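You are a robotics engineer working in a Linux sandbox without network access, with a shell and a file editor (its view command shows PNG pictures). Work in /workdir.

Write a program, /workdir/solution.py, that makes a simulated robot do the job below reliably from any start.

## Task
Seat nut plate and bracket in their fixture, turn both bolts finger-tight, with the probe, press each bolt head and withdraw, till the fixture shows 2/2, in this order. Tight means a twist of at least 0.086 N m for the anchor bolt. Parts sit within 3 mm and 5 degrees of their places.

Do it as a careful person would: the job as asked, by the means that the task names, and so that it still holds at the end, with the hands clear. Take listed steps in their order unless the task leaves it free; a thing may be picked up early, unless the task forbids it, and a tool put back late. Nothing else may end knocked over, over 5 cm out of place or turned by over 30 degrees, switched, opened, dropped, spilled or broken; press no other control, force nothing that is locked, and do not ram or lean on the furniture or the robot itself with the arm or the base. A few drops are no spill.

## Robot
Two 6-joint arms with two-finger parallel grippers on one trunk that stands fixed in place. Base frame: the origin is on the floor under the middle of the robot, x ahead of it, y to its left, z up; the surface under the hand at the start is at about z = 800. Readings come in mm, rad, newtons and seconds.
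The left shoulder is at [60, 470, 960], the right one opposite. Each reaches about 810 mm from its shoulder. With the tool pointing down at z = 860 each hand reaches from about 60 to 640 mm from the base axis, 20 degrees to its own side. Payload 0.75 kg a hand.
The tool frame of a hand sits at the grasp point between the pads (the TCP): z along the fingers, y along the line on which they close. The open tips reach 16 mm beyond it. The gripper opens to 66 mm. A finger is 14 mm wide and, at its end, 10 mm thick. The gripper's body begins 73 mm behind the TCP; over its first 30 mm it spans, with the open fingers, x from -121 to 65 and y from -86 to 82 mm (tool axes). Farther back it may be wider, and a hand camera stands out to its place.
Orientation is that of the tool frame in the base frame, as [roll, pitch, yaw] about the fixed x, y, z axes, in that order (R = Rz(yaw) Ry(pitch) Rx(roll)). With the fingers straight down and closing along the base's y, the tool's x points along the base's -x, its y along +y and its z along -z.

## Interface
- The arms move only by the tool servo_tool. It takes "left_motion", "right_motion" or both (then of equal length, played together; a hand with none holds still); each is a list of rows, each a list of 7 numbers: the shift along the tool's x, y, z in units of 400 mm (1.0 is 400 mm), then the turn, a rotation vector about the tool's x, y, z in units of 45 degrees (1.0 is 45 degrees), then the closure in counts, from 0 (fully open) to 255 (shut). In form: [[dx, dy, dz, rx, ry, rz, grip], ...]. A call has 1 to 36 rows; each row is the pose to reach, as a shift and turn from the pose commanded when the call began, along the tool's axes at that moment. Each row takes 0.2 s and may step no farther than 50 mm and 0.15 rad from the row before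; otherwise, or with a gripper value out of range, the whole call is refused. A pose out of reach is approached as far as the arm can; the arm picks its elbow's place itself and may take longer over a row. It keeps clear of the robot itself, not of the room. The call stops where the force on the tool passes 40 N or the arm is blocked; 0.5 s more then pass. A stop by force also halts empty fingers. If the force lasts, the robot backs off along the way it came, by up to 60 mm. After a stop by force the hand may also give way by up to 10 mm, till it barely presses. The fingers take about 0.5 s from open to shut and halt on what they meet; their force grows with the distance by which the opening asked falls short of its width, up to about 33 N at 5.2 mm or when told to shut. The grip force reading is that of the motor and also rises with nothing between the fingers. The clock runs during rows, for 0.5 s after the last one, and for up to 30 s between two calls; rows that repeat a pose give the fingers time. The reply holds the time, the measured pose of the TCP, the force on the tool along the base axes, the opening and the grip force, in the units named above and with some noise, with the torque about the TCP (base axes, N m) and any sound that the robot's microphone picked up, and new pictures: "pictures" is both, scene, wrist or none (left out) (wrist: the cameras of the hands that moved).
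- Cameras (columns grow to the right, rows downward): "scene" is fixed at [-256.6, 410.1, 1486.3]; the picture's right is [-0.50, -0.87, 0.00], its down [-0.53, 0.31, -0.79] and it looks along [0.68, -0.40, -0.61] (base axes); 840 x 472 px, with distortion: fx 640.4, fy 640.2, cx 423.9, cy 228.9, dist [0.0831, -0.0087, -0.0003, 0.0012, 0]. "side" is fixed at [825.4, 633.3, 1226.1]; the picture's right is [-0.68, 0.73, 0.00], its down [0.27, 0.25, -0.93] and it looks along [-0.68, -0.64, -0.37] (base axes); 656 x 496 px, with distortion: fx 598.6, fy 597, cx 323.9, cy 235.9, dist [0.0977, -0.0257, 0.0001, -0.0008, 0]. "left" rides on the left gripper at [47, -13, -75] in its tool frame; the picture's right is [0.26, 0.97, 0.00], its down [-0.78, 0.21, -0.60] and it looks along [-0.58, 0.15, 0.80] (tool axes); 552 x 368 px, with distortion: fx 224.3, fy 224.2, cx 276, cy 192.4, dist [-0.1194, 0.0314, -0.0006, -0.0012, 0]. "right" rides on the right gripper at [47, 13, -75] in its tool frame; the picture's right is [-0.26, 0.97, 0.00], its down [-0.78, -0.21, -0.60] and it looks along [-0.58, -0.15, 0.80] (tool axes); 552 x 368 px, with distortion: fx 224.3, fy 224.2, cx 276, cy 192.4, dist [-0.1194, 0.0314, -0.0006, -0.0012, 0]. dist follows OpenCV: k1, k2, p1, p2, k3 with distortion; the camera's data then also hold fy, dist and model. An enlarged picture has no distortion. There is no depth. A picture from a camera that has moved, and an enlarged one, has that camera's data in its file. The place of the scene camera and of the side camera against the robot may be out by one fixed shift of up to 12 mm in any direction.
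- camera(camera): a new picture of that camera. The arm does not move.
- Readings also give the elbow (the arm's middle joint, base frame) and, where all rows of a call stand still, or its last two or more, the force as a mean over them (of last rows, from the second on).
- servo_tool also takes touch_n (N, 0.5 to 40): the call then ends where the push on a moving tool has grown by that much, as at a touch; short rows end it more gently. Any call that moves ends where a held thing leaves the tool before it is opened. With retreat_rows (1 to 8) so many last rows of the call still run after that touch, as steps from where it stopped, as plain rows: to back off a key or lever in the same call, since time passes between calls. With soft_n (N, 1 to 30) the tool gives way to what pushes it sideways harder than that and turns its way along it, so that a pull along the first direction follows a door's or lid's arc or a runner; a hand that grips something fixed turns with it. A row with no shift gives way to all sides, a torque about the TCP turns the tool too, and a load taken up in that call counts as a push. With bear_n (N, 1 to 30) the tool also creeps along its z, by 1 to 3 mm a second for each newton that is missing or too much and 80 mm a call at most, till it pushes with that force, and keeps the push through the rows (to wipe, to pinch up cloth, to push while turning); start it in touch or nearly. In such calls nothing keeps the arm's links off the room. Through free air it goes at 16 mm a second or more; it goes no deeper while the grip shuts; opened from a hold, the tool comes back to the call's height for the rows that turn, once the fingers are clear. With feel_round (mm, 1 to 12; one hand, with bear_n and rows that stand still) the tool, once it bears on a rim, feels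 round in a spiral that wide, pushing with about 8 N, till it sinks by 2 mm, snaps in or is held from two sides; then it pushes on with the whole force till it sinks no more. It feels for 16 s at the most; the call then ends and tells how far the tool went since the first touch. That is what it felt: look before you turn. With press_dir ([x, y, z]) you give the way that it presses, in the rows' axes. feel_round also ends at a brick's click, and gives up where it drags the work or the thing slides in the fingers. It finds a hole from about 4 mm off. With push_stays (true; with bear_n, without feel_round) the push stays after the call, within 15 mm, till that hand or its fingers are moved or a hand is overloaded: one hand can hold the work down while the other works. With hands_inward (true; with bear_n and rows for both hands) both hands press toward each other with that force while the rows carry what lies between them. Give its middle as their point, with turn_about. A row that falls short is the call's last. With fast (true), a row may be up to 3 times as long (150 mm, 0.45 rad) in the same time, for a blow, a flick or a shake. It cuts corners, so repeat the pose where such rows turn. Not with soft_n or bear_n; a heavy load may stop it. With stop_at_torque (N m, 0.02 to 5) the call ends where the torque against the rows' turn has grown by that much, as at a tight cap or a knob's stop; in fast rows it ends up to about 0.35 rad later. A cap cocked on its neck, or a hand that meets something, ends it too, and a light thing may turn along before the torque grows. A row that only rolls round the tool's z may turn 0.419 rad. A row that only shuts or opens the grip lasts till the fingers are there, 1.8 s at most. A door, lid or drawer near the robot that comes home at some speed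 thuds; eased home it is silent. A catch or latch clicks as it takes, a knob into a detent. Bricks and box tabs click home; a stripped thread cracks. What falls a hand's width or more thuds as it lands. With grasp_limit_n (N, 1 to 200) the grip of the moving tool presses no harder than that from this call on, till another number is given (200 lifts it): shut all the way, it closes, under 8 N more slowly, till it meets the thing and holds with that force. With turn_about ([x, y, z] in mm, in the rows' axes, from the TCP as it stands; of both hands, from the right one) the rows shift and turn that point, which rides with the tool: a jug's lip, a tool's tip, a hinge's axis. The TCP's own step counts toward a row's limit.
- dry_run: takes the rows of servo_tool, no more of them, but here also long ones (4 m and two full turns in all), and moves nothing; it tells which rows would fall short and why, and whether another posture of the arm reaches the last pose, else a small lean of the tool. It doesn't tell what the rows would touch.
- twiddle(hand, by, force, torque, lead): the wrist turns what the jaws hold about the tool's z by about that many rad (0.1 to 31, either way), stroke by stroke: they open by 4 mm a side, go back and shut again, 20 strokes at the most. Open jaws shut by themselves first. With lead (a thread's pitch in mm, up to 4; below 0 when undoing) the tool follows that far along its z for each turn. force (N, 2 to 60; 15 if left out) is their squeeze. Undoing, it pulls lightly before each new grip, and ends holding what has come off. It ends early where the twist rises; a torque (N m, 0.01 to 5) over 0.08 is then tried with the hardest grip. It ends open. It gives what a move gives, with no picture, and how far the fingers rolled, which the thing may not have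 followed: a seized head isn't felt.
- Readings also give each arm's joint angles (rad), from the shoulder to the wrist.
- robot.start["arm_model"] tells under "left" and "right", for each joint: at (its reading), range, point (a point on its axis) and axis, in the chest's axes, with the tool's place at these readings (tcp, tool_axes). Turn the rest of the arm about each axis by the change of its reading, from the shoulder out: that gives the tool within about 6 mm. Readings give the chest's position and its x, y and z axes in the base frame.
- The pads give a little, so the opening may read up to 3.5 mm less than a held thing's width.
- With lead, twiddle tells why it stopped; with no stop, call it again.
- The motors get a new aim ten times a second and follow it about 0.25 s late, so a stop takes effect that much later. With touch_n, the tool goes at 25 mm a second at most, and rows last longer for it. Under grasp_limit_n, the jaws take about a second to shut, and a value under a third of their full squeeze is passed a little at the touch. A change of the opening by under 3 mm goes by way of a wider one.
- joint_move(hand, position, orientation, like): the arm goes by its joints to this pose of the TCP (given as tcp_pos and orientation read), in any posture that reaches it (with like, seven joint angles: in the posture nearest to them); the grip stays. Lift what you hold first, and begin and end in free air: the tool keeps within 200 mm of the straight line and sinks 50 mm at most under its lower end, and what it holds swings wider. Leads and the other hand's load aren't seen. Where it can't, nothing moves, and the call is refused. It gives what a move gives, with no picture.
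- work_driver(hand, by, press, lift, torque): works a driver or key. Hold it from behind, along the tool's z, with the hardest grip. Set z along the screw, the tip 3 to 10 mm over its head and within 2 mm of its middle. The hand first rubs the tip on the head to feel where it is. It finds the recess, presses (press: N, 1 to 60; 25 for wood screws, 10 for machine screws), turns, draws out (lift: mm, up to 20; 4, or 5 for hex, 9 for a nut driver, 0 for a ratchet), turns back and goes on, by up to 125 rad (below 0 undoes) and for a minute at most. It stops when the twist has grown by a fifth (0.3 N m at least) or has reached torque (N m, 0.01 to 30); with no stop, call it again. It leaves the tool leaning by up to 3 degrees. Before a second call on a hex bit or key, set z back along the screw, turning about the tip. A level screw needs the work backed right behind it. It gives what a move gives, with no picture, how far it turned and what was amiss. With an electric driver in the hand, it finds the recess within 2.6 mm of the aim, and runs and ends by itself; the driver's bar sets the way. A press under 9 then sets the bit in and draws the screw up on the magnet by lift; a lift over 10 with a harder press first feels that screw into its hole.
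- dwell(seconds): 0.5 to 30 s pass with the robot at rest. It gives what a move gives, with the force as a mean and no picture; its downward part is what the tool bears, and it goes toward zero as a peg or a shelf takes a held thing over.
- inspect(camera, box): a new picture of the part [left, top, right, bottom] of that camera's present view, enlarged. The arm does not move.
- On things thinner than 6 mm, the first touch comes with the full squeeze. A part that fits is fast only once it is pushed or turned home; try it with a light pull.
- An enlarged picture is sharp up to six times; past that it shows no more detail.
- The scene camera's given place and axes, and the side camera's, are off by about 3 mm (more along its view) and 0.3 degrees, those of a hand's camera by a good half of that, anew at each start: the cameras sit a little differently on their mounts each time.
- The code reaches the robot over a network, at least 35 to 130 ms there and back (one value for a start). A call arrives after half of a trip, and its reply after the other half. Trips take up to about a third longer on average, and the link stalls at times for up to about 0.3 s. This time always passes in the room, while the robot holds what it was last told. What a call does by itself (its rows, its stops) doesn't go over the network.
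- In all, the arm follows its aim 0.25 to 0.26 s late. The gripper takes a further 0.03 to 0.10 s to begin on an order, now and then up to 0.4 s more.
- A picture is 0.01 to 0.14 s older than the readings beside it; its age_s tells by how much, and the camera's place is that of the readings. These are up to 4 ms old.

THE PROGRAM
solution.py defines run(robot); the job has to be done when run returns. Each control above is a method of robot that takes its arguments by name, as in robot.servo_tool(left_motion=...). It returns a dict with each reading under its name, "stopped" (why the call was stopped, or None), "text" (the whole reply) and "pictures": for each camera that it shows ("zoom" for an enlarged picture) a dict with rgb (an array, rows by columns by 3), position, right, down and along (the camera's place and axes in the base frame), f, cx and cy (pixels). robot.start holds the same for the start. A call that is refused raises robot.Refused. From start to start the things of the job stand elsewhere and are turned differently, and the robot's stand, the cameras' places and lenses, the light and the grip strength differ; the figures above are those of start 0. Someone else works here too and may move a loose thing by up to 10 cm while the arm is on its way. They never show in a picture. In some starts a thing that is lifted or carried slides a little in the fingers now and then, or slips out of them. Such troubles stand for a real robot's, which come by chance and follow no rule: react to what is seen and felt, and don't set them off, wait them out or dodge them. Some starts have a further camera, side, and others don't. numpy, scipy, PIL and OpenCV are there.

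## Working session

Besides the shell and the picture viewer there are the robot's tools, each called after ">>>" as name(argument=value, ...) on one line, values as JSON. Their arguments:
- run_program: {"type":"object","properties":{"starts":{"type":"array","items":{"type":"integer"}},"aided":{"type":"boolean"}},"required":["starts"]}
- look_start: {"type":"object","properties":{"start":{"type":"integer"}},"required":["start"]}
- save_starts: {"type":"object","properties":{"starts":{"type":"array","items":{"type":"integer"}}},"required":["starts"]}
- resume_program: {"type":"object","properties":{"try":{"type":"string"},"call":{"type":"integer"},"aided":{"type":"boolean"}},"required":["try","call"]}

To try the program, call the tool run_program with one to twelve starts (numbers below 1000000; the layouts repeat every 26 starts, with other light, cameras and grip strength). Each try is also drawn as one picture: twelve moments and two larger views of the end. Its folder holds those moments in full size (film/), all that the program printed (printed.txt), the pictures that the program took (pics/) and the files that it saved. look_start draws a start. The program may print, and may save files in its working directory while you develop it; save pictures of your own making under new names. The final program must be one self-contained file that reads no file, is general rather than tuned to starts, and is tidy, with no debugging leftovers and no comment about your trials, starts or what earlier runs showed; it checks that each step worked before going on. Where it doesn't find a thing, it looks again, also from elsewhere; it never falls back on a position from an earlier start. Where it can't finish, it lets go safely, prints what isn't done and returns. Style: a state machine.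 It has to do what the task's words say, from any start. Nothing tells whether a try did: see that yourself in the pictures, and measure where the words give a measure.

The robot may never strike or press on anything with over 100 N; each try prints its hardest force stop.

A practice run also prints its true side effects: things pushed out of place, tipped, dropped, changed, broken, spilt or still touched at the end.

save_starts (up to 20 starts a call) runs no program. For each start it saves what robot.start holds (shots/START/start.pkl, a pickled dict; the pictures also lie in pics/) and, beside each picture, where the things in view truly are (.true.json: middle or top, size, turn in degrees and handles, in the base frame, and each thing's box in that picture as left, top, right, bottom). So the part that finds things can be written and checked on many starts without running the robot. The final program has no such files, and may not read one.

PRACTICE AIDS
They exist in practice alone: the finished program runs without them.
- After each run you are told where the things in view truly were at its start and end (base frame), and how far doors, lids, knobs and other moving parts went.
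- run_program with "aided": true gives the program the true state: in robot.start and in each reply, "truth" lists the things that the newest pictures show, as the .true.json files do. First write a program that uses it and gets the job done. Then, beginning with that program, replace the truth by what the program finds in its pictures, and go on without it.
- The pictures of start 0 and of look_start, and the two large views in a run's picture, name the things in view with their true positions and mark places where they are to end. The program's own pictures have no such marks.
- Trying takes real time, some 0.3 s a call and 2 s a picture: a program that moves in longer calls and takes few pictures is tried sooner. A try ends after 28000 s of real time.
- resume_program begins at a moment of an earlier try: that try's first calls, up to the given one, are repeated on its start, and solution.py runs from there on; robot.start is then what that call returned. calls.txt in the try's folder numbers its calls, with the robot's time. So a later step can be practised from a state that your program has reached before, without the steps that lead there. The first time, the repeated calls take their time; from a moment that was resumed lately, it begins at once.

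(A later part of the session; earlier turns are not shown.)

>>> run_program(starts=[104,109,112,117,118,119,120,121,123,127,128,129], aided=true)

```text
start 104: the program ran to its end; ended at 1514 s after 658 calls; force stops 0; side effects: none; picture: runs/043_start104/film.png
truly, at the start (base frame, mm): nut plate middle [358.0, 317.0, 807.0], turned -150.0 degrees; anchor bracket middle [468.0, 298.0, 819.0], turned -97.0 degrees; anchor bolt middle [328.0, -121.0, 813.0], turned -2.0 degrees; anchor bolt middle [259.0, 26.0, 811.0], turned 131.0 degrees; probe middle [456.0, 145.0, 890.0], turned -64.0 degrees; bracket fixture middle [358.0, 140.0, 844.0], turned -90.0 degrees; bolt block middle [305.0, -50.0, 811.0], turned -90.0 degrees; left nest clamp middle [605.0, 381.0, 882.0], turned to 0.0 degrees (shut 0.0, open 100.0); alignment pin middle [545.0, 450.0, 827.0], turned -70.0 degrees; shop rag middle [373.0, -292.0, 801.0]; right nest clamp middle [605.0, -101.0, 882.0], turned to 0.0 degrees (shut 0.0, open 100.0); alignment pin middle [545.0, 485.0, 827.0], turned -90.0 degrees; flange bolt middle [545.0, 565.0, 826.0], turned -44.0 degrees; flange bolt middle [580.0, 565.0, 826.0], turned 25.0 degrees; right bench drawer middle [390.0, 100.0, 677.0], slid to 0.0 (shut 0.0, open 330.0); flange bolt middle [580.0, 610.0, 826.0], turned 2.0 degrees
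truly, at the end (base frame, mm): nut plate middle [340.0, 140.0, 819.0], turned 90.0 degrees; anchor bracket middle [347.0, 140.0, 845.0], turned -90.0 degrees; anchor bolt middle [340.0, 110.0, 827.0], turned -104.0 degrees; anchor bolt middle [340.0, 170.0, 827.0], turned 78.0 degrees; probe middle [416.0, -51.0, 898.0], turned -139.0 degrees; bracket fixture middle [358.0, 140.0, 844.0], turned -90.0 degrees; shop rag middle [373.0, -292.0, 801.0]; alignment pin middle [545.0, 485.0, 827.0], turned -90.0 degrees; alignment pin middle [545.0, 450.0, 827.0], turned -70.0 degrees; flange bolt middle [545.0, 565.0, 826.0], turned -44.0 degrees; left nest clamp middle [605.0, 381.0, 882.0], turned to 0.0 degrees (shut 0.0, open 100.0); flange bolt middle [580.0, 565.0, 826.0], turned 25.0 degrees; flange bolt middle [580.0, 610.0, 826.0], turned 2.0 degrees; bolt tray middle [580.0, 610.0, 818.0], turned -90.0 degrees; flange bolt middle [615.0, 610.0, 826.0], turned 71.0 degrees
truly, parts that move: left nest clamp turns from 0 (shut) to 100 (open) degrees: 0 at the start, 0 to 0 on the way, 0 at the end; right nest clamp turns from 0 (shut) to 100 (open) degrees: 0 at the start, 0 to 0 on the way, 0 at the end; right bench drawer slides from 0 (shut) to 330 (open) mm: 0 at the start, 0 to 0 on the way, 0 at the end; test bolt turns from 0 (shut) to 790 (open) degrees: 0 at the start, 0 to 0 on the way, 0 at the end
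The job is done.

start 109: the program ran to its end; ended at 1329 s after 598 calls; force stops 0; side effects: none; picture: runs/043_start109/film.png
truly, at the start (base frame, mm): nut plate middle [281.0, 253.0, 807.0], turned 145.0 degrees; anchor bracket middle [403.0, 257.0, 819.0], turned -110.0 degrees; anchor bolt middle [363.0, -206.0, 813.0], turned -82.0 degrees; anchor bolt middle [298.0, -229.0, 813.0], turned -167.0 degrees; probe middle [273.0, 60.0, 890.0], turned -43.0 degrees; bracket fixture middle [358.0, 40.0, 844.0], turned -90.0 degrees; bolt block middle [305.0, -150.0, 811.0], turned -90.0 degrees; left nest clamp middle [605.0, 281.0, 882.0], turned to 0.0 degrees (shut 0.0, open 100.0); alignment pin middle [545.0, 350.0, 827.0], turned -70.0 degrees; alignment pin middle [545.0, 385.0, 827.0], turned -90.0 degrees; flange bolt middle [545.0, 465.0, 826.0], turned -44.0 degrees; right nest clamp middle [605.0, -201.0, 882.0], turned to 0.0 degrees (shut 0.0, open 100.0); right bench drawer middle [390.0, 0.0, 677.0], slid to 0.0 (shut 0.0, open 330.0); flange bolt middle [580.0, 465.0, 826.0], turned 25.0 degrees; flange bolt middle [545.0, 510.0, 826.0], turned -67.0 degrees; shop rag middle [373.0, -392.0, 801.0]
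truly, at the end (base frame, mm): nut plate middle [340.0, 40.0, 819.0], turned 90.0 degrees; anchor bracket middle [347.0, 40.0, 845.0], turned -90.0 degrees; anchor bolt middle [340.0, 70.0, 827.0], turned -48.0 degrees; anchor bolt middle [340.0, 10.0, 827.0], turned -137.0 degrees; probe middle [415.0, -149.0, 898.0], turned -131.0 degrees; bracket fixture middle [358.0, 40.0, 844.0], turned -90.0 degrees; shop rag middle [373.0, -392.0, 801.0]; flange bolt middle [545.0, 465.0, 826.0], turned -44.0 degrees; flange bolt middle [545.0, 510.0, 826.0], turned -67.0 degrees; flange bolt middle [545.0, 555.0, 826.0], turned -90.0 degrees; alignment pin middle [545.0, 385.0, 827.0], turned -90.0 degrees; flange bolt middle [580.0, 465.0, 826.0], turned 25.0 degrees; flange bolt middle [580.0, 510.0, 826.0], turned 2.0 degrees; alignment pin middle [545.0, 350.0, 827.0], turned -70.0 degrees; flange bolt middle [580.0, 555.0, 826.0], turned -21.0 degrees; bolt tray middle [580.0, 510.0, 818.0], turned -90.0 degrees
truly, parts that move: left nest clamp turns from 0 (shut) to 100 (open) degrees: 0 at the start, 0 to 0 on the way, 0 at the end; right nest clamp turns from 0 (shut) to 100 (open) degrees: 0 at the start, 0 to 0 on the way, 0 at the end; right bench drawer slides from 0 (shut) to 330 (open) mm: 0 at the start, 0 to 0 on the way, 0 at the end; test bolt turns from 0 (shut) to 790 (open) degrees: 0 at the start, 0 to 0 on the way, 0 at the end
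The job is done.

start 112: the program ran to its end; ended at 1813 s after 763 calls; force stops 0; side effects: none; picture: runs/043_start112/film.png
truly, at the start (base frame, mm): nut plate middle [464.0, 53.0, 807.0], turned -68.0 degrees; anchor bracket middle [439.0, 385.0, 819.0], turned -122.0 degrees; anchor bolt middle [347.0, -28.0, 813.0], turned 18.0 degrees; anchor bolt middle [311.0, -172.0, 813.0], turned 66.0 degrees; probe middle [365.0, -121.0, 890.0], turned 139.0 degrees; bracket fixture middle [358.0, 140.0, 844.0], turned -90.0 degrees; bolt block middle [305.0, -50.0, 811.0], turned -90.0 degrees; shop rag middle [373.0, -292.0, 801.0]; right nest clamp middle [605.0, -101.0, 882.0], turned to 0.0 degrees (shut 0.0, open 100.0); seat pan middle [630.0, 140.0, 843.0], turned -90.0 degrees; right bench drawer middle [390.0, 100.0, 677.0], slid to 0.0 (shut 0.0, open 330.0); left nest clamp middle [605.0, 381.0, 882.0], turned to 0.0 degrees (shut 0.0, open 100.0); alignment pin middle [545.0, 450.0, 827.0], turned -70.0 degrees; battery pack middle [700.0, -230.0, 826.0], turned -90.0 degrees
truly, at the end (base frame, mm): nut plate middle [340.0, 140.0, 819.0], turned -90.0 degrees; anchor bracket middle [347.0, 140.0, 845.0], turned -90.0 degrees; anchor bolt middle [340.0, 170.0, 827.0], turned 161.0 degrees; anchor bolt middle [340.0, 110.0, 827.0], turned 132.0 degrees; probe middle [416.0, -49.0, 898.0], turned 154.0 degrees; bracket fixture middle [358.0, 140.0, 844.0], turned -90.0 degrees; shop rag middle [373.0, -292.0, 801.0]; alignment pin middle [545.0, 450.0, 827.0], turned -70.0 degrees; alignment pin middle [545.0, 485.0, 827.0], turned -90.0 degrees; flange bolt middle [545.0, 565.0, 826.0], turned -44.0 degrees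; left nest clamp middle [605.0, 381.0, 882.0], turned to 0.0 degrees (shut 0.0, open 100.0); flange bolt middle [545.0, 610.0, 826.0], turned -67.0 degrees; flange bolt middle [580.0, 565.0, 826.0], turned 25.0 degrees; flange bolt middle [545.0, 655.0, 826.0], turned -90.0 degrees; flange bolt middle [580.0, 610.0, 826.0], turned 2.0 degrees; bolt tray middle [580.0, 610.0, 818.0], turned -90.0 degrees
truly, parts that move: right nest clamp turns from 0 (shut) to 100 (open) degrees: 0 at the start, 0 to 0 on the way, 0 at the end; right bench drawer slides from 0 (shut) to 330 (open) mm: 0 at the start, 0 to 0 on the way, 0 at the end; left nest clamp turns from 0 (shut) to 100 (open) degrees: 0 at the start, 0 to 0 on the way, 0 at the end
The job is done.

start 117: the program ran to its end; ended at 1321 s after 607 calls; force stops 0; side effects: none; picture: runs/043_start117/film.png
truly, at the start (base frame, mm): nut plate middle [415.0, 304.0, 807.0], turned 72.0 degrees; anchor bracket middle [518.0, 231.0, 819.0], turned -94.0 degrees; anchor bolt middle [531.0, -104.0, 813.0], turned -48.0 degrees; anchor bolt middle [440.0, 140.0, 813.0], turned 109.0 degrees; probe middle [488.0, -281.0, 890.0], turned 40.0 degrees; bracket fixture middle [457.0, -10.0, 844.0], turned -90.0 degrees; shop rag middle [473.0, -442.0, 801.0]
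truly, at the end (base frame, mm): nut plate middle [440.0, -10.0, 819.0], turned 90.0 degrees; anchor bracket middle [447.0, -10.0, 845.0], turned -90.0 degrees; anchor bolt middle [439.0, -40.0, 827.0], turned -95.0 degrees; anchor bolt middle [440.0, 20.0, 827.0], turned -96.0 degrees; probe middle [515.0, -199.0, 898.0], turned 18.0 degrees; bracket fixture middle [457.0, -10.0, 844.0], turned -90.0 degrees; shop rag middle [473.0, -442.0, 801.0]; bolt block middle [405.0, -200.0, 811.0], turned -90.0 degrees; flange bolt middle [645.0, 460.0, 826.0], turned -67.0 degrees; flange bolt middle [645.0, 505.0, 826.0], turned -90.0 degrees; flange bolt middle [645.0, 415.0, 826.0], turned -44.0 degrees
truly, parts that move: left nest clamp turns from 0 (shut) to 100 (open) degrees: 0 at the start, 0 to 0 on the way, 0 at the end; right bench drawer slides from 0 (shut) to 330 (open) mm: 0 at the start, 0 to 0 on the way, 0 at the end; right nest clamp turns from 0 (shut) to 100 (open) degrees: 0 at the start, 0 to 0 on the way, 0 at the end
The job is done.

start 118: the program ran to its end; ended at 1407 s after 617 calls; force stops 0; side effects: none; picture: runs/043_start118/film.png
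truly, at the start (base frame, mm): nut plate middle [308.0, 349.0, 807.0], turned -112.0 degrees; anchor bracket middle [417.0, 396.0, 819.0], turned 107.0 degrees; anchor bolt middle [253.0, 160.0, 813.0], turned 20.0 degrees; anchor bolt middle [452.0, 4.0, 813.0], turned -130.0 degrees; probe middle [465.0, 63.0, 890.0], turned -162.0 degrees; bracket fixture middle [358.0, 140.0, 844.0], turned -90.0 degrees; bolt block middle [305.0, -50.0, 811.0], turned -90.0 degrees; left nest clamp middle [605.0, 381.0, 882.0], turned to 0.0 degrees (shut 0.0, open 100.0); alignment pin middle [545.0, 450.0, 827.0], turned -70.0 degrees; alignment pin middle [545.0, 485.0, 827.0], turned -90.0 degrees; right nest clamp middle [605.0, -101.0, 882.0], turned to 0.0 degrees (shut 0.0, open 100.0); flange bolt middle [545.0, 565.0, 826.0], turned -44.0 degrees; shop rag middle [373.0, -292.0, 801.0]; flange bolt middle [580.0, 565.0, 826.0], turned 25.0 degrees; flange bolt middle [545.0, 610.0, 826.0], turned -67.0 degrees; right bench drawer middle [390.0, 100.0, 677.0], slid to 0.0 (shut 0.0, open 330.0)
truly, at the end (base frame, mm): nut plate middle [340.0, 140.0, 819.0], turned -91.0 degrees; anchor bracket middle [347.0, 140.0, 845.0], turned -90.0 degrees; anchor bolt middle [340.0, 170.0, 827.0], turned 23.0 degrees; anchor bolt middle [340.0, 110.0, 827.0], turned -177.0 degrees; probe middle [416.0, -50.0, 898.0], turned -165.0 degrees; bracket fixture middle [358.0, 140.0, 844.0], turned -90.0 degrees; shop rag middle [373.0, -292.0, 801.0]; alignment pin middle [545.0, 485.0, 827.0], turned -90.0 degrees; alignment pin middle [545.0, 450.0, 827.0], turned -70.0 degrees; flange bolt middle [545.0, 565.0, 826.0], turned -44.0 degrees; flange bolt middle [545.0, 610.0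, 826.0], turned -67.0 degrees; left nest clamp middle [605.0, 381.0, 882.0], turned to 0.0 degrees (shut 0.0, open 100.0); flange bolt middle [580.0, 565.0, 826.0], turned 25.0 degrees; flange bolt middle [545.0, 655.0, 826.0], turned -90.0 degrees; flange bolt middle [580.0, 610.0, 826.0], turned 2.0 degrees; bolt tray middle [580.0, 610.0, 818.0], turned -90.0 degrees
truly, parts that move: left nest clamp turns from 0 (shut) to 100 (open) degrees: 0 at the start, 0 to 0 on the way, 0 at the end; right nest clamp turns from 0 (shut) to 100 (open) degrees: 0 at the start, 0 to 0 on the way, 0 at the end; right bench drawer slides from 0 (shut) to 330 (open) mm: 0 at the start, 0 to 0 on the way, 0 at the end
The job is done.

start 119: the program ran to its end; ended at 502 s after 126 calls; force stops 0; side effects: anchor plate is still touched; anchor plate does not stay where it was left; picture: runs/043_start119/film.png
truly, at the start (base frame, mm): nut plate middle [467.0, 163.0, 807.0], turned 1.0 degrees; anchor bracket middle [431.0, -1.0, 819.0], turned 124.0 degrees; anchor bolt middle [359.0, -304.0, 813.0], turned 170.0 degrees; anchor bolt middle [501.0, -173.0, 813.0], turned 24.0 degrees; probe middle [496.0, -262.0, 890.0], turned -19.0 degrees; bracket fixture middle [358.0, -160.0, 844.0], turned -90.0 degrees; bolt block middle [305.0, -350.0, 811.0], turned -90.0 degrees; left nest clamp middle [605.0, 81.0, 882.0], turned to 0.0 degrees (shut 0.0, open 100.0); alignment pin middle [545.0, 150.0, 827.0], turned -70.0 degrees; alignment pin middle [545.0, 185.0, 827.0], turned -90.0 degrees; flange bolt middle [545.0, 265.0, 826.0], turned -44.0 degrees; right nest clamp middle [605.0, -401.0, 882.0], turned to 0.0 degrees (shut 0.0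, open 100.0); flange bolt middle [580.0, 265.0, 826.0], turned 25.0 degrees; flange bolt middle [545.0, 310.0, 826.0], turned -67.0 degrees; right bench drawer middle [390.0, -200.0, 677.0], slid to 0.0 (shut 0.0, open 330.0)
truly, at the end (base frame, mm): nut plate middle [434.0, 187.0, 831.0], turned 1.0 degrees; anchor bracket middle [431.0, -1.0, 819.0], turned 124.0 degrees; anchor bolt middle [359.0, -304.0, 813.0], turned 170.0 degrees; anchor bolt middle [501.0, -173.0, 813.0], turned 24.0 degrees; probe middle [496.0, -262.0, 890.0], turned -19.0 degrees; bracket fixture middle [358.0, -160.0, 844.0], turned -90.0 degrees; alignment pin middle [545.0, 185.0, 827.0], turned -90.0 degrees; alignment pin middle [545.0, 150.0, 827.0], turned -70.0 degrees; flange bolt middle [545.0, 265.0, 826.0], turned -44.0 degrees; flange bolt middle [580.0, 265.0, 826.0], turned 25.0 degrees; flange bolt middle [545.0, 310.0, 826.0], turned -67.0 degrees; flange bolt middle [580.0, 310.0, 826.0], turned 2.0 degrees; bolt tray middle [580.0, 310.0, 818.0], turned -90.0 degrees; flange bolt middle [545.0, 355.0, 826.0], turned -90.0 degrees; left nest clamp middle [605.0, 81.0, 882.0], turned to 0.0 degrees (shut 0.0, open 100.0); flange bolt middle [615.0, 310.0, 826.0], turned 71.0 degrees
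truly, parts that move: left nest clamp turns from 0 (shut) to 100 (open) degrees: 0 at the start, 0 to 0 on the way, 0 at the end; right nest clamp turns from 0 (shut) to 100 (open) degrees: 0 at the start, 0 to 0 on the way, 0 at the end; right bench drawer slides from 0 (shut) to 330 (open) mm: 0 at the start, 0 to 0 on the way, 0 at the end; direction switch slides from 0 (shut) to 12 (open) mm: 0 at the start, 0 to 0 on the way, 0 at the end; test bolt turns from 0 (shut) to 790 (open) degrees: 0 at the start, 0 to 0 on the way, 0 at the end; nutrunner trigger slides from 0 (shut) to 6 (open) mm: -0 at the start, -0 to -0 on the way, -0 at the end
ABORT

start 120: the program ran to its end; ended at 1230 s after 563 calls; force stops 0; side effects: none; picture: runs/043_start120/film.png
truly, at the start (base frame, mm): nut plate middle [353.0, -47.0, 807.0], turned -178.0 degrees; anchor bracket middle [478.0, 80.0, 819.0], turned -68.0 degrees; anchor bolt middle [526.0, -250.0, 813.0], turned -132.0 degrees; anchor bolt middle [535.0, -395.0, 813.0], turned -67.0 degrees; probe middle [311.0, -243.0, 890.0], turned -2.0 degrees; bracket fixture middle [408.0, -210.0, 844.0], turned -90.0 degrees; direction switch middle [664.0, 540.0, 1075.0], slid to 0.0 (shut 0.0, open 12.0); battery pack middle [670.0, 570.0, 1119.0], turned -90.0 degrees; bolt block middle [355.0, -400.0, 811.0], turned -90.0 degrees; cordless nutrunner middle [670.0, 570.0, 953.0], turned -90.0 degrees; nutrunner trigger middle [697.0, 570.0, 1013.0], slid to -0.0 (shut 0.0, open 6.0); test bolt middle [650.0, 425.0, 856.0], turned to 0.0 degrees (shut 0.0, open 790.0); flange bolt middle [595.0, 305.0, 826.0], turned -90.0 degrees; flange bolt middle [630.0, 305.0, 826.0], turned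 -21.0 degrees; flange bolt middle [595.0, 260.0, 826.0], turned -67.0 degrees; right nest clamp middle [655.0, -451.0, 882.0], turned to 0.0 degrees (shut 0.0, open 100.0)
truly, at the end (base frame, mm): nut plate middle [390.0, -210.0, 819.0], turned -90.0 degrees; anchor bracket middle [397.0, -210.0, 845.0], turned -90.0 degrees; anchor bolt middle [390.0, -180.0, 827.0], turned -126.0 degrees; anchor bolt middle [389.0, -240.0, 827.0], turned -82.0 degrees; probe middle [466.0, -400.0, 898.0], turned 14.0 degrees; bracket fixture middle [408.0, -210.0, 844.0], turned -90.0 degrees; bolt block middle [355.0, -400.0, 811.0], turned -90.0 degrees; shop rag middle [423.0, -642.0, 801.0]; direction switch middle [664.0, 540.0, 1075.0], slid to 0.0 (shut 0.0, open 12.0); battery pack middle [670.0, 570.0, 1119.0], turned -90.0 degrees; cordless nutrunner middle [670.0, 570.0, 953.0], turned -90.0 degrees; right nest clamp middle [655.0, -451.0, 882.0], turned to 0.0 degrees (shut 0.0, open 100.0); nutrunner trigger middle [697.0, 570.0, 1013.0], slid to -0.0 (shut 0.0, open 6.0); flange bolt middle [595.0, 305.0, 826.0], turned -90.0 degrees; test bolt middle [650.0, 425.0, 856.0], turned to 0.0 degrees (shut 0.0, open 790.0)
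truly, parts that move: direction switch slides from 0 (shut) to 12 (open) mm: 0 at the start, 0 to 0 on the way, 0 at the end; nutrunner trigger slides from 0 (shut) to 6 (open) mm: -0 at the start, -0 to -0 on the way, -0 at the end; test bolt turns from 0 (shut) to 790 (open) degrees: 0 at the start, 0 to 0 on the way, 0 at the end; right nest clamp turns from 0 (shut) to 100 (open) degrees: 0 at the start, 0 to 0 on the way, 0 at the end; left nest clamp turns from 0 (shut) to 100 (open) degrees: 0 at the start, 0 to 0 on the way, 0 at the end; right bench drawer slides from 0 (shut) to 330 (open) mm: 0 at the start, 0 to 0 on the way, 0 at the end
The job is done.

start 121: the program ran to its end; ended at 1270 s after 570 calls; force stops 0; side effects: none; picture: runs/043_start121/film.png
truly, at the start (base frame, mm): nut plate middle [412.0, 238.0, 807.0], turned 52.0 degrees; anchor bracket middle [537.0, 215.0, 819.0], turned -80.0 degrees; anchor bolt middle [446.0, -197.0, 813.0], turned 21.0 degrees; anchor bolt middle [422.0, 52.0, 813.0], turned 50.0 degrees; probe middle [517.0, -156.0, 876.0], turned 92.0 degrees; bracket fixture middle [458.0, -60.0, 844.0], turned -90.0 degrees; bolt block middle [405.0, -250.0, 811.0], turned -90.0 degrees; shop rag middle [473.0, -492.0, 801.0]; right nest clamp middle [705.0, -301.0, 882.0], turned to 0.0 degrees (shut 0.0, open 100.0); left nest clamp middle [705.0, 181.0, 882.0], turned to 0.0 degrees (shut 0.0, open 100.0); alignment pin middle [645.0, 250.0, 827.0], turned -70.0 degrees; right bench drawer middle [490.0, -100.0, 677.0], slid to 0.0 (shut 0.0, open 330.0); alignment pin middle [645.0, 285.0, 827.0], turned -90.0 degrees
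truly, at the end (base frame, mm): nut plate middle [440.0, -59.0, 819.0], turned -90.0 degrees; anchor bracket middle [447.0, -60.0, 845.0], turned -90.0 degrees; anchor bolt middle [440.0, -89.0, 827.0], turned 8.0 degrees; anchor bolt middle [440.0, -29.0, 827.0], turned 41.0 degrees; probe middle [516.0, -249.0, 898.0], turned -40.0 degrees; bracket fixture middle [458.0, -60.0, 844.0], turned -90.0 degrees; shop rag middle [473.0, -492.0, 801.0]; bolt block middle [405.0, -250.0, 811.0], turned -90.0 degrees; flange bolt middle [645.0, 455.0, 826.0], turned -90.0 degrees
truly, parts that move: right nest clamp turns from 0 (shut) to 100 (open) degrees: 0 at the start, 0 to 0 on the way, 0 at the end; left nest clamp turns from 0 (shut) to 100 (open) degrees: 0 at the start, 0 to 0 on the way, 0 at the end; right bench drawer slides from 0 (shut) to 330 (open) mm: 0 at the start, 0 to 0 on the way, 0 at the end; test bolt turns from 0 (shut) to 790 (open) degrees: 0 at the start, 0 to 0 on the way, 0 at the end
The job is done.

start 123: the program ran to its end; ended at 1383 s after 605 calls; force stops 0; side effects: none; picture: runs/043_start123/film.png
truly, at the start (base frame, mm): nut plate middle [420.0, 19.0, 807.0], turned -5.0 degrees; anchor bracket middle [352.0, 180.0, 819.0], turned -65.0 degrees; anchor bolt middle [504.0, -119.0, 813.0], turned -30.0 degrees; anchor bolt middle [373.0, -415.0, 813.0], turned -83.0 degrees; probe middle [270.0, -16.0, 890.0], turned 58.0 degrees; bracket fixture middle [357.0, -160.0, 844.0], turned -90.0 degrees; bolt block middle [305.0, -350.0, 811.0], turned -90.0 degrees; alignment pin middle [545.0, 150.0, 827.0], turned -70.0 degrees; left nest clamp middle [605.0, 81.0, 882.0], turned to 0.0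 degrees (shut 0.0, open 100.0); alignment pin middle [545.0, 185.0, 827.0], turned -90.0 degrees; flange bolt middle [545.0, 265.0, 826.0], turned -44.0 degrees; flange bolt middle [580.0, 265.0, 826.0], turned 25.0 degrees
truly, at the end (base frame, mm): nut plate middle [340.0, -160.0, 819.0], turned 90.0 degrees; anchor bracket middle [347.0, -160.0, 845.0], turned -90.0 degrees; anchor bolt middle [340.0, -130.0, 827.0], turned -20.0 degrees; anchor bolt middle [340.0, -190.0, 827.0], turned -36.0 degrees; probe middle [415.0, -348.0, 898.0], turned 59.0 degrees; bracket fixture middle [357.0, -160.0, 844.0], turned -90.0 degrees; bolt block middle [305.0, -350.0, 811.0], turned -90.0 degrees; shop rag middle [373.0, -592.0, 801.0]; cordless nutrunner middle [620.0, 620.0, 953.0], turned -90.0 degrees; right nest clamp middle [605.0, -401.0, 882.0], turned to 0.0 degrees (shut 0.0, open 100.0); test bolt middle [600.0, 475.0, 856.0], turned to 0.0 degrees (shut 0.0, open 790.0); flange bolt middle [545.0, 265.0, 826.0], turned -44.0 degrees; flange bolt middle [580.0, 310.0, 826.0], turned 2.0 degrees; bolt tray middle [580.0, 310.0, 818.0], turned -90.0 degrees; flange bolt middle [580.0, 265.0, 826.0], turned 25.0 degrees; flange bolt middle [615.0, 310.0, 826.0], turned 71.0 degrees
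truly, parts that move: left nest clamp turns from 0 (shut) to 100 (open) degrees: 0 at the start, 0 to 0 on the way, 0 at the end; right nest clamp turns from 0 (shut) to 100 (open) degrees: 0 at the start, 0 to 0 on the way, 0 at the end; right bench drawer slides from 0 (shut) to 330 (open) mm: 0 at the start, 0 to 0 on the way, 0 at the end; test bolt turns from 0 (shut) to 790 (open) degrees: 0 at the start, 0 to 0 on the way, 0 at the end; direction switch slides from 0 (shut) to 12 (open) mm: 0 at the start, 0 to 0 on the way, 0 at the end
The job is done.

start 127: the program ran to its end; ended at 1166 s after 569 calls; force stops 0; side effects: none; picture: runs/043_start127/film.png
truly, at the start (base frame, mm): nut plate middle [328.0, 297.0, 807.0], turned 122.0 degrees; anchor bracket middle [478.0, 253.0, 819.0], turned 90.0 degrees; anchor bolt middle [345.0, 208.0, 813.0], turned -105.0 degrees; anchor bolt middle [504.0, -106.0, 813.0], turned -56.0 degrees; probe middle [440.0, -177.0, 890.0], turned -106.0 degrees; bracket fixture middle [358.0, 90.0, 844.0], turned -90.0 degrees; bolt block middle [305.0, -100.0, 811.0], turned -90.0 degrees; left nest clamp middle [605.0, 331.0, 882.0], turned to 0.0 degrees (shut 0.0, open 100.0); right nest clamp middle [605.0, -151.0, 882.0], turned to 0.0 degrees (shut 0.0, open 100.0); shop rag middle [373.0, -342.0, 801.0]; seat pan middle [630.0, 90.0, 843.0], turned -90.0 degrees; right bench drawer middle [390.0, 50.0, 677.0], slid to 0.0 (shut 0.0, open 330.0); alignment pin middle [545.0, 400.0, 827.0], turned -70.0 degrees; alignment pin middle [545.0, 435.0, 827.0], turned -90.0 degrees
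truly, at the end (base frame, mm): nut plate middle [340.0, 89.0, 819.0], turned 89.0 degrees; anchor bracket middle [347.0, 90.0, 845.0], turned -90.0 degrees; anchor bolt middle [340.0, 119.0, 827.0], turned -126.0 degrees; anchor bolt middle [340.0, 59.0, 827.0], turned -21.0 degrees; probe middle [415.0, -99.0, 898.0], turned -48.0 degrees; bracket fixture middle [358.0, 90.0, 844.0], turned -90.0 degrees; shop rag middle [373.0, -342.0, 801.0]; flange bolt middle [545.0, 515.0, 826.0], turned -44.0 degrees; flange bolt middle [545.0, 560.0, 826.0], turned -67.0 degrees; alignment pin middle [545.0, 435.0, 827.0], turned -90.0 degrees; alignment pin middle [545.0, 400.0, 827.0], turned -70.0 degrees; flange bolt middle [580.0, 515.0, 826.0], turned 25.0 degrees; flange bolt middle [580.0, 560.0, 826.0], turned 2.0 degrees; left nest clamp middle [605.0, 331.0, 882.0], turned to 0.0 degrees (shut 0.0, open 100.0); bolt tray middle [580.0, 560.0, 818.0], turned -90.0 degrees; flange bolt middle [615.0, 605.0, 826.0], turned 48.0 degrees
truly, parts that move: left nest clamp turns from 0 (shut) to 100 (open) degrees: 0 at the start, 0 to 0 on the way, 0 at the end; right nest clamp turns from 0 (shut) to 100 (open) degrees: 0 at the start, 0 to 0 on the way, 0 at the end; right bench drawer slides from 0 (shut) to 330 (open) mm: 0 at the start, 0 to 0 on the way, 0 at the end; test bolt turns from 0 (shut) to 790 (open) degrees: 0 at the start, 0 to 0 on the way, 0 at the end
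The job is done.

start 128: the program ran to its end; ended at 1786 s after 867 calls; force stops 0; side effects: none; picture: runs/043_start128/film.png
truly, at the start (base frame, mm): nut plate middle [390.0, 210.0, 807.0], turned -28.0 degrees; anchor bracket middle [518.0, 365.0, 819.0], turned -131.0 degrees; anchor bolt middle [461.0, -87.0, 813.0], turned 143.0 degrees; anchor bolt middle [391.0, -240.0, 818.0], turned -102.0 degrees; probe middle [562.0, 177.0, 890.0], turned -16.0 degrees; bracket fixture middle [458.0, 40.0, 844.0], turned -90.0 degrees; bolt block middle [415.0, -198.0, 811.0], turned -108.0 degrees; right bench drawer middle [490.0, 0.0, 677.0], slid to 0.0 (shut 0.0, open 330.0); direction switch middle [714.0, 790.0, 1075.0], slid to 0.0 (shut 0.0, open 12.0); cordless nutrunner middle [720.0, 820.0, 953.0], turned -90.0 degrees
truly, at the end (base frame, mm): nut plate middle [440.0, 40.0, 819.0], turned -91.0 degrees; anchor bracket middle [447.0, 40.0, 845.0], turned -90.0 degrees; anchor bolt middle [440.0, 70.0, 827.0], turned -173.0 degrees; anchor bolt middle [440.0, 10.0, 827.0], turned -79.0 degrees; probe middle [516.0, -149.0, 898.0], turned -25.0 degrees; bracket fixture middle [458.0, 40.0, 844.0], turned -90.0 degrees; shop rag middle [473.0, -392.0, 801.0]; bolt block middle [415.0, -198.0, 811.0], turned -108.0 degrees
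truly, parts that move: right bench drawer slides from 0 (shut) to 330 (open) mm: 0 at the start, 0 to 0 on the way, 0 at the end; direction switch slides from 0 (shut) to 12 (open) mm: 0 at the start, 0 to 0 on the way, 0 at the end; right nest clamp turns from 0 (shut) to 100 (open) degrees: 0 at the start, 0 to 0 on the way, 0 at the end; left nest clamp turns from 0 (shut) to 100 (open) degrees: 0 at the start, 0 to 0 on the way, 0 at the end; test bolt turns from 0 (shut) to 790 (open) degrees: 0 at the start, 0 to 0 on the way, 0 at the end
The job is done.

start 129: the program ran to its end; ended at 1447 s after 669 calls; force stops 1, the hardest at 40 N; side effects: none; picture: runs/043_start129/film.png
truly, at the start (base frame, mm): nut plate middle [378.0, 289.0, 807.0], turned 177.0 degrees; anchor bracket middle [310.0, 493.0, 819.0], turned -75.0 degrees; anchor bolt middle [482.0, 184.0, 813.0], turned 62.0 degrees; anchor bolt middle [387.0, -144.0, 813.0], turned 130.0 degrees; probe middle [461.0, 133.0, 878.0], turned -81.0 degrees; bracket fixture middle [358.0, 140.0, 844.0], turned -90.0 degrees; bolt block middle [305.0, -50.0, 811.0], turned -90.0 degrees; right nest clamp middle [605.0, -101.0, 882.0], turned to 0.0 degrees (shut 0.0, open 100.0); shop rag middle [373.0, -292.0, 801.0]; right bench drawer middle [390.0, 100.0, 677.0], slid to 0.0 (shut 0.0, open 330.0); left nest clamp middle [605.0, 381.0, 882.0], turned to 0.0 degrees (shut 0.0, open 100.0); seat pan middle [630.0, 140.0, 843.0], turned -90.0 degrees
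truly, at the end (base frame, mm): nut plate middle [340.0, 140.0, 819.0], turned 90.0 degrees; anchor bracket middle [347.0, 140.0, 845.0], turned -90.0 degrees; anchor bolt middle [340.0, 170.0, 827.0], turned 29.0 degrees; anchor bolt middle [340.0, 110.0, 827.0], turned 162.0 degrees; probe middle [378.0, 9.0, 967.0], turned 161.0 degrees; bracket fixture middle [358.0, 140.0, 844.0], turned -90.0 degrees; bolt block middle [305.0, -50.0, 811.0], turned -90.0 degrees; right nest clamp middle [605.0, -101.0, 882.0], turned to 0.0 degrees (shut 0.0, open 100.0); seat pan middle [630.0, 140.0, 843.0], turned -90.0 degrees; shop rag middle [373.0, -292.0, 801.0]; right bench drawer middle [390.0, 100.0, 677.0], slid to 0.0 (shut 0.0, open 330.0)
truly, parts that move: right nest clamp turns from 0 (shut) to 100 (open) degrees: 0 at the start, 0 to 0 on the way, 0 at the end; right bench drawer slides from 0 (shut) to 330 (open) mm: 0 at the start, 0 to 0 on the way, 0 at the end; left nest clamp turns from 0 (shut) to 100 (open) degrees: 0 at the start, 0 to 0 on the way, 0 at the end; test bolt turns from 0 (shut) to 790 (open) degrees: 0 at the start, 0 to 0 on the way, 0 at the end
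ABORT
```

```bash
cd /workdir; for s in 104 109 112 117 118 119 120 121 123 127 128 129; do echo "== $s: $(grep -c SETBACK runs/043_start$s/log.txt) setbacks; $(grep STATE runs/043_start$s/log.txt | tail -1)"; grep SETBACK runs/043_start$s/log.txt | cut -c1-150; done; grep -nE "^(STATE|SETBACK|LEG|LOCATED)|TRUTHNEW|stopped|ENDFOR" runs/043_start119/log.txt | cut -c1-200
```

```text
== 104: 1 setbacks; STATE withdraw 657 70 min
SETBACK the first bolt is not where it was
== 109: 0 setbacks; STATE withdraw 597 66 min
== 112: 3 setbacks; STATE withdraw 762 79 min
SETBACK the left arm stopped in row 11 (left hand): the held thing left the tool; the commanded pose is now the measured one
SETBACK the fingers missed the second bolt
SETBACK the right arm stopped in row 4 (right hand): the held thing left the tool; the commanded pose is now the measured one
== 117: 1 setbacks; STATE withdraw 606 64 min
SETBACK the left arm stopped in row 6 (left hand): the held thing left the tool; the commanded pose is now the measured one
== 118: 0 setbacks; STATE withdraw 616 68 min
== 119: 7 setbacks; STATE seat_plate 122 39 min
SETBACK there is no place for the nut plate
SETBACK there is no place for the nut plate
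SETBACK there is no place for the nut plate
SETBACK there is no place for the nut plate
SETBACK there is no place for the nut plate
SETBACK there is no place for the nut plate
SETBACK there is no place for the nut plate
== 120: 0 setbacks; STATE withdraw 562 60 min
== 121: 1 setbacks; STATE withdraw 569 61 min
SETBACK the nut plate does not go down
== 123: 0 setbacks; STATE withdraw 604 67 min
== 127: 0 setbacks; STATE withdraw 568 59 min
== 128: 5 setbacks; STATE withdraw 866 76 min
SETBACK the bracket is not where it was
SETBACK the fingers missed the second bolt
SETBACK the fingers missed the second bolt
SETBACK the fingers missed the second bolt
SETBACK the fingers missed the second bolt
== 129: 7 setbacks; STATE stow_probe 665 66 min
SETBACK the probe does not show between the fingers
SETBACK the left hand rests on something
SETBACK the left hand rests on something
SETBACK the left hand rests on something
SETBACK the left hand rests on something
SETBACK the left arm stopped in row 6 (left hand): the held thing left the tool; the commanded pose is now the measured one
SETBACK the left arm stopped in row 11 (left hand): the force on the tool passed its limit at 40 N (the readings are from after the stop); the command
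1:STATE survey 0 0 min
2:    1 TRUTHNEW nut plate [467.0, 163.0, 807.0] 1.0 0
3:    1 TRUTHNEW anchor bracket [431.0, -1.0, 819.0] 124.0 0
4:    1 TRUTHNEW anchor bolt [359.0, -304.0, 813.0] 170.0 0
5:    1 TRUTHNEW anchor bolt [501.0, -173.0, 813.0] 24.0 0
6:    1 TRUTHNEW probe [496.0, -262.0, 890.0] -19.0 0
7:    1 TRUTHNEW bolt block [305.0, -350.0, 811.0] -90.0 0
21:LOCATED probe [ 491.5 -265.1  890. ] tilt 0.1 TRUE ([496.0, -262.0, 890.0], -19.0, 0) 8 calls 113s
26:LOCATED holder [ 407.5 -351.6  829.1] tilt 0.2 TRUE None 4 calls 154s
31:LOCATED block [ 297.1 -350.9  810.9] tilt 0.2 TRUE ([305.0, -350.0, 811.0], -90.0, 0) 4 calls 95s
37:LOCATED bracket [428.1  -2.5 819. ] tilt 0.1 TRUE ([431.0, -1.0, 819.0], 124.0, 0) 6 calls 272s
46:LOCATED nut plate [466.3 158.4 807.1] tilt 0.1 TRUE ([467.0, 163.0, 807.0], 1.0, 0) 15 calls 418s
51:LOCATED first bolt [ 351.7 -304.8  812.8] tilt 0.0 TRUE ([359.0, -304.0, 813.0], 170.0, 0) 5 calls 316s
64:LOCATED second bolt [ 497.2 -175.9  812.8] tilt 0.0 TRUE ([501.0, -173.0, 813.0], 24.0, 0) 16 calls 606s
65:STATE seat_plate 87 35 min
67:LEG nut plate left cost 6.7 interim w 23.8 at [-0.  3. 19.] lean 16/16 54.4s
76:    101 TRUTHNEW nut plate [466.0, 165.0, 821.0] 1.0 1
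80:   ENDFOR nut plate NONE hold [ 0.2  3.  17.8] tilt 1.2
81:   ENDFOR nut plate NONE hold [ 0.2  3.  17.8] tilt 1.2
82:SETBACK there is no place for the nut plate
83:STATE seat_plate 102 37 min
85:    104 TRUTHNEW nut plate [466.0, 165.0, 841.0] 1.0 1
87:   ENDFOR nut plate NONE hold [ 0.2  3.  17.8] tilt 1.6
88:   ENDFOR nut plate NONE hold [ 0.2  3.  17.8] tilt 1.6
89:SETBACK there is no place for the nut plate
90:STATE seat_plate 106 37 min
92:    108 TRUTHNEW nut plate [460.0, 169.0, 841.0] 1.0 3
94:   ENDFOR nut plate NONE hold [ 0.2  3.  17.8] tilt 4.2
95:   ENDFOR nut plate NONE hold [ 0.2  3.  17.8] tilt 4.2
96:SETBACK there is no place for the nut plate
97:STATE seat_plate 110 38 min
99:    112 TRUTHNEW nut plate [453.0, 173.0, 841.0] 1.0 6
101:   ENDFOR nut plate NONE hold [ 0.2  3.  17.8] tilt 7.1
102:   ENDFOR nut plate NONE hold [ 0.2  3.  17.8] tilt 7.1
103:SETBACK there is no place for the nut plate
104:STATE seat_plate 114 38 min
105:    115 TRUTHNEW nut plate [452.0, 175.0, 835.0] 1.0 7
107:    116 TRUTHNEW nut plate [447.0, 178.0, 839.0] 1.0 9
109:   ENDFOR nut plate NONE hold [ 0.2  3.  17.8] tilt 9.9
110:   ENDFOR nut plate NONE hold [ 0.2  3.  17.8] tilt 9.9
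111:SETBACK there is no place for the nut plate
112:STATE seat_plate 118 38 min
114:    120 TRUTHNEW nut plate [441.0, 182.0, 839.0] 1.0 12
116:   ENDFOR nut plate NONE hold [ 0.2  3.  17.8] tilt 12.7
117:   ENDFOR nut plate NONE hold [ 0.2  3.  17.8] tilt 12.7
118:SETBACK there is no place for the nut plate
119:STATE seat_plate 122 39 min
121:    124 TRUTHNEW nut plate [435.0, 187.0, 835.0] 1.0 14
123:   ENDFOR nut plate NONE hold [ 0.2  3.  17.8] tilt 15.3
124:   ENDFOR nut plate NONE hold [ 0.2  3.  17.8] tilt 15.3
125:SETBACK there is no place for the nut plate
```

```bash
cd /workdir; sed -n 65,126p runs/043_start119/log.txt | cut -c1-200; ls runs/043_start119 | grep leg; sed -n 100,126p runs/043_start119/calls.txt | cut -c1-400
```

```text
STATE seat_plate 87 35 min
SITS nut plate 392.6563112212853 [129.69 321.26 -12.21  -0.12   0.06  90.45]
LEG nut plate left cost 6.7 interim w 23.8 at [-0.  3. 19.] lean 16/16 54.4s
    88 gap asked 39.8 got 40.2
    91 fit plate sup 0.86 seen 1.00 [-0.8   0.28  0.85 -0.87  0.08  0.21] sd [2.58 2.47 1.79 0.44 0.44 2.04]
    93 fit plate sup 0.83 seen 1.00 [-0.11 -0.36  0.76 -0.45  0.05 -0.06] sd [0.79 0.43 1.01 0.36 0.32 0.3 ]
    96 settle 3 [ 4.28  2.56 -7.51 -0.54 -0.15  0.14] -> [-0.22  0.75  0.56 -0.38 -0.3  -0.14] z 837.9 F [-8.7  6.3  1.3]
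    98 settle 1 [ 1.37 -1.61  0.34 -0.42 -0.25 -0.19] -> [ 0.33 -0.42  0.07  0.   -0.03 -0.23] z 819.1 F [-1.6 -0.9  7.2]
    99 fit plate sup 0.78 seen 1.00 [-0.02 -0.35  0.49 -0.01  0.04 -0.13] sd [0.69 0.41 0.75 0.32 0.28 0.26]
    99 settle 0 [ 0.46 -0.29  0.8  -0.   -0.   -0.2 ] -> [ 0.46 -0.29  0.8  -0.   -0.   -0.2 ] z 818.4 F [-1.6 -0.9  7.2]
    100 gap asked 0.0 got 23.6 200
    101 TRUTHNEW nut plate [466.0, 165.0, 821.0] 1.0 1
    102 fit plate sup 0.82 seen 0.90 [-0.7   0.38  0.7   0.64  0.37  0.26] sd [1. 1. 1. 1. 1. 1.]
   SWING nut plate 0.82 -> 0.83 x1.00 [-0.72  0.42  0.71  0.86  0.38  0.27]
    102 fit plate sup 0.83 seen 0.90 [-0.72  0.45  0.72  0.99  0.39  0.27] sd [2.   0.88 2.01 3.17 5.   3.17]
   ENDFOR nut plate NONE hold [ 0.2  3.  17.8] tilt 1.2
   ENDFOR nut plate NONE hold [ 0.2  3.  17.8] tilt 1.2
SETBACK there is no place for the nut plate
STATE seat_plate 102 37 min
    103 gap asked 0.0 got 23.6
    104 TRUTHNEW nut plate [466.0, 165.0, 841.0] 1.0 1
    106 gap asked 66.0 got 66.2
   ENDFOR nut plate NONE hold [ 0.2  3.  17.8] tilt 1.6
   ENDFOR nut plate NONE hold [ 0.2  3.  17.8] tilt 1.6
SETBACK there is no place for the nut plate
STATE seat_plate 106 37 min
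    107 gap asked 0.0 got 23.6
    108 TRUTHNEW nut plate [460.0, 169.0, 841.0] 1.0 3
    110 gap asked 66.0 got 66.2
   ENDFOR nut plate NONE hold [ 0.2  3.  17.8] tilt 4.2
   ENDFOR nut plate NONE hold [ 0.2  3.  17.8] tilt 4.2
SETBACK there is no place for the nut plate
STATE seat_plate 110 38 min
    111 gap asked 0.0 got 23.6
    112 TRUTHNEW nut plate [453.0, 173.0, 841.0] 1.0 6
    114 gap asked 66.0 got 66.2
   ENDFOR nut plate NONE hold [ 0.2  3.  17.8] tilt 7.1
   ENDFOR nut plate NONE hold [ 0.2  3.  17.8] tilt 7.1
SETBACK there is no place for the nut plate
STATE seat_plate 114 38 min
    115 TRUTHNEW nut plate [452.0, 175.0, 835.0] 1.0 7
    115 gap asked 0.0 got 23.6
    116 TRUTHNEW nut plate [447.0, 178.0, 839.0] 1.0 9
    118 gap asked 66.0 got 66.2
   ENDFOR nut plate NONE hold [ 0.2  3.  17.8] tilt 9.9
   ENDFOR nut plate NONE hold [ 0.2  3.  17.8] tilt 9.9
SETBACK there is no place for the nut plate
STATE seat_plate 118 38 min
    119 gap asked 0.0 got 23.6
    120 TRUTHNEW nut plate [441.0, 182.0, 839.0] 1.0 12
    122 gap asked 66.0 got 66.2
   ENDFOR nut plate NONE hold [ 0.2  3.  17.8] tilt 12.7
   ENDFOR nut plate NONE hold [ 0.2  3.  17.8] tilt 12.7
SETBACK there is no place for the nut plate
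STATE seat_plate 122 39 min
    123 gap asked 0.0 got 23.6
    124 TRUTHNEW nut plate [435.0, 187.0, 835.0] 1.0 14
    126 gap asked 66.0 got 66.2
   ENDFOR nut plate NONE hold [ 0.2  3.  17.8] tilt 15.3
   ENDFOR nut plate NONE hold [ 0.2  3.  17.8] tilt 15.3
SETBACK there is no place for the nut plate
leg087.pkl
100 459.0 s servo_tool
101 460.8 s servo_tool
102 461.0 s inspect
103 465.1 s servo_tool
104 467.2 s servo_tool
105 468.1 s joint_move
106 469.1 s servo_tool
107 471.7 s servo_tool
108 473.8 s servo_tool
109 474.7 s joint_move
110 475.7 s servo_tool
111 478.3 s servo_tool
112 480.3 s servo_tool
113 481.3 s joint_move
114 482.3 s servo_tool
115 484.9 s servo_tool
116 487.0 s servo_tool
117 487.9 s joint_move
118 489.0 s servo_tool
119 491.6 s servo_tool
120 493.6 s servo_tool
121 494.5 s joint_move
122 495.6 s servo_tool
123 498.1 s servo_tool
124 500.2 s servo_tool
125 501.1 s joint_move
126 502.2 s servo_tool
```

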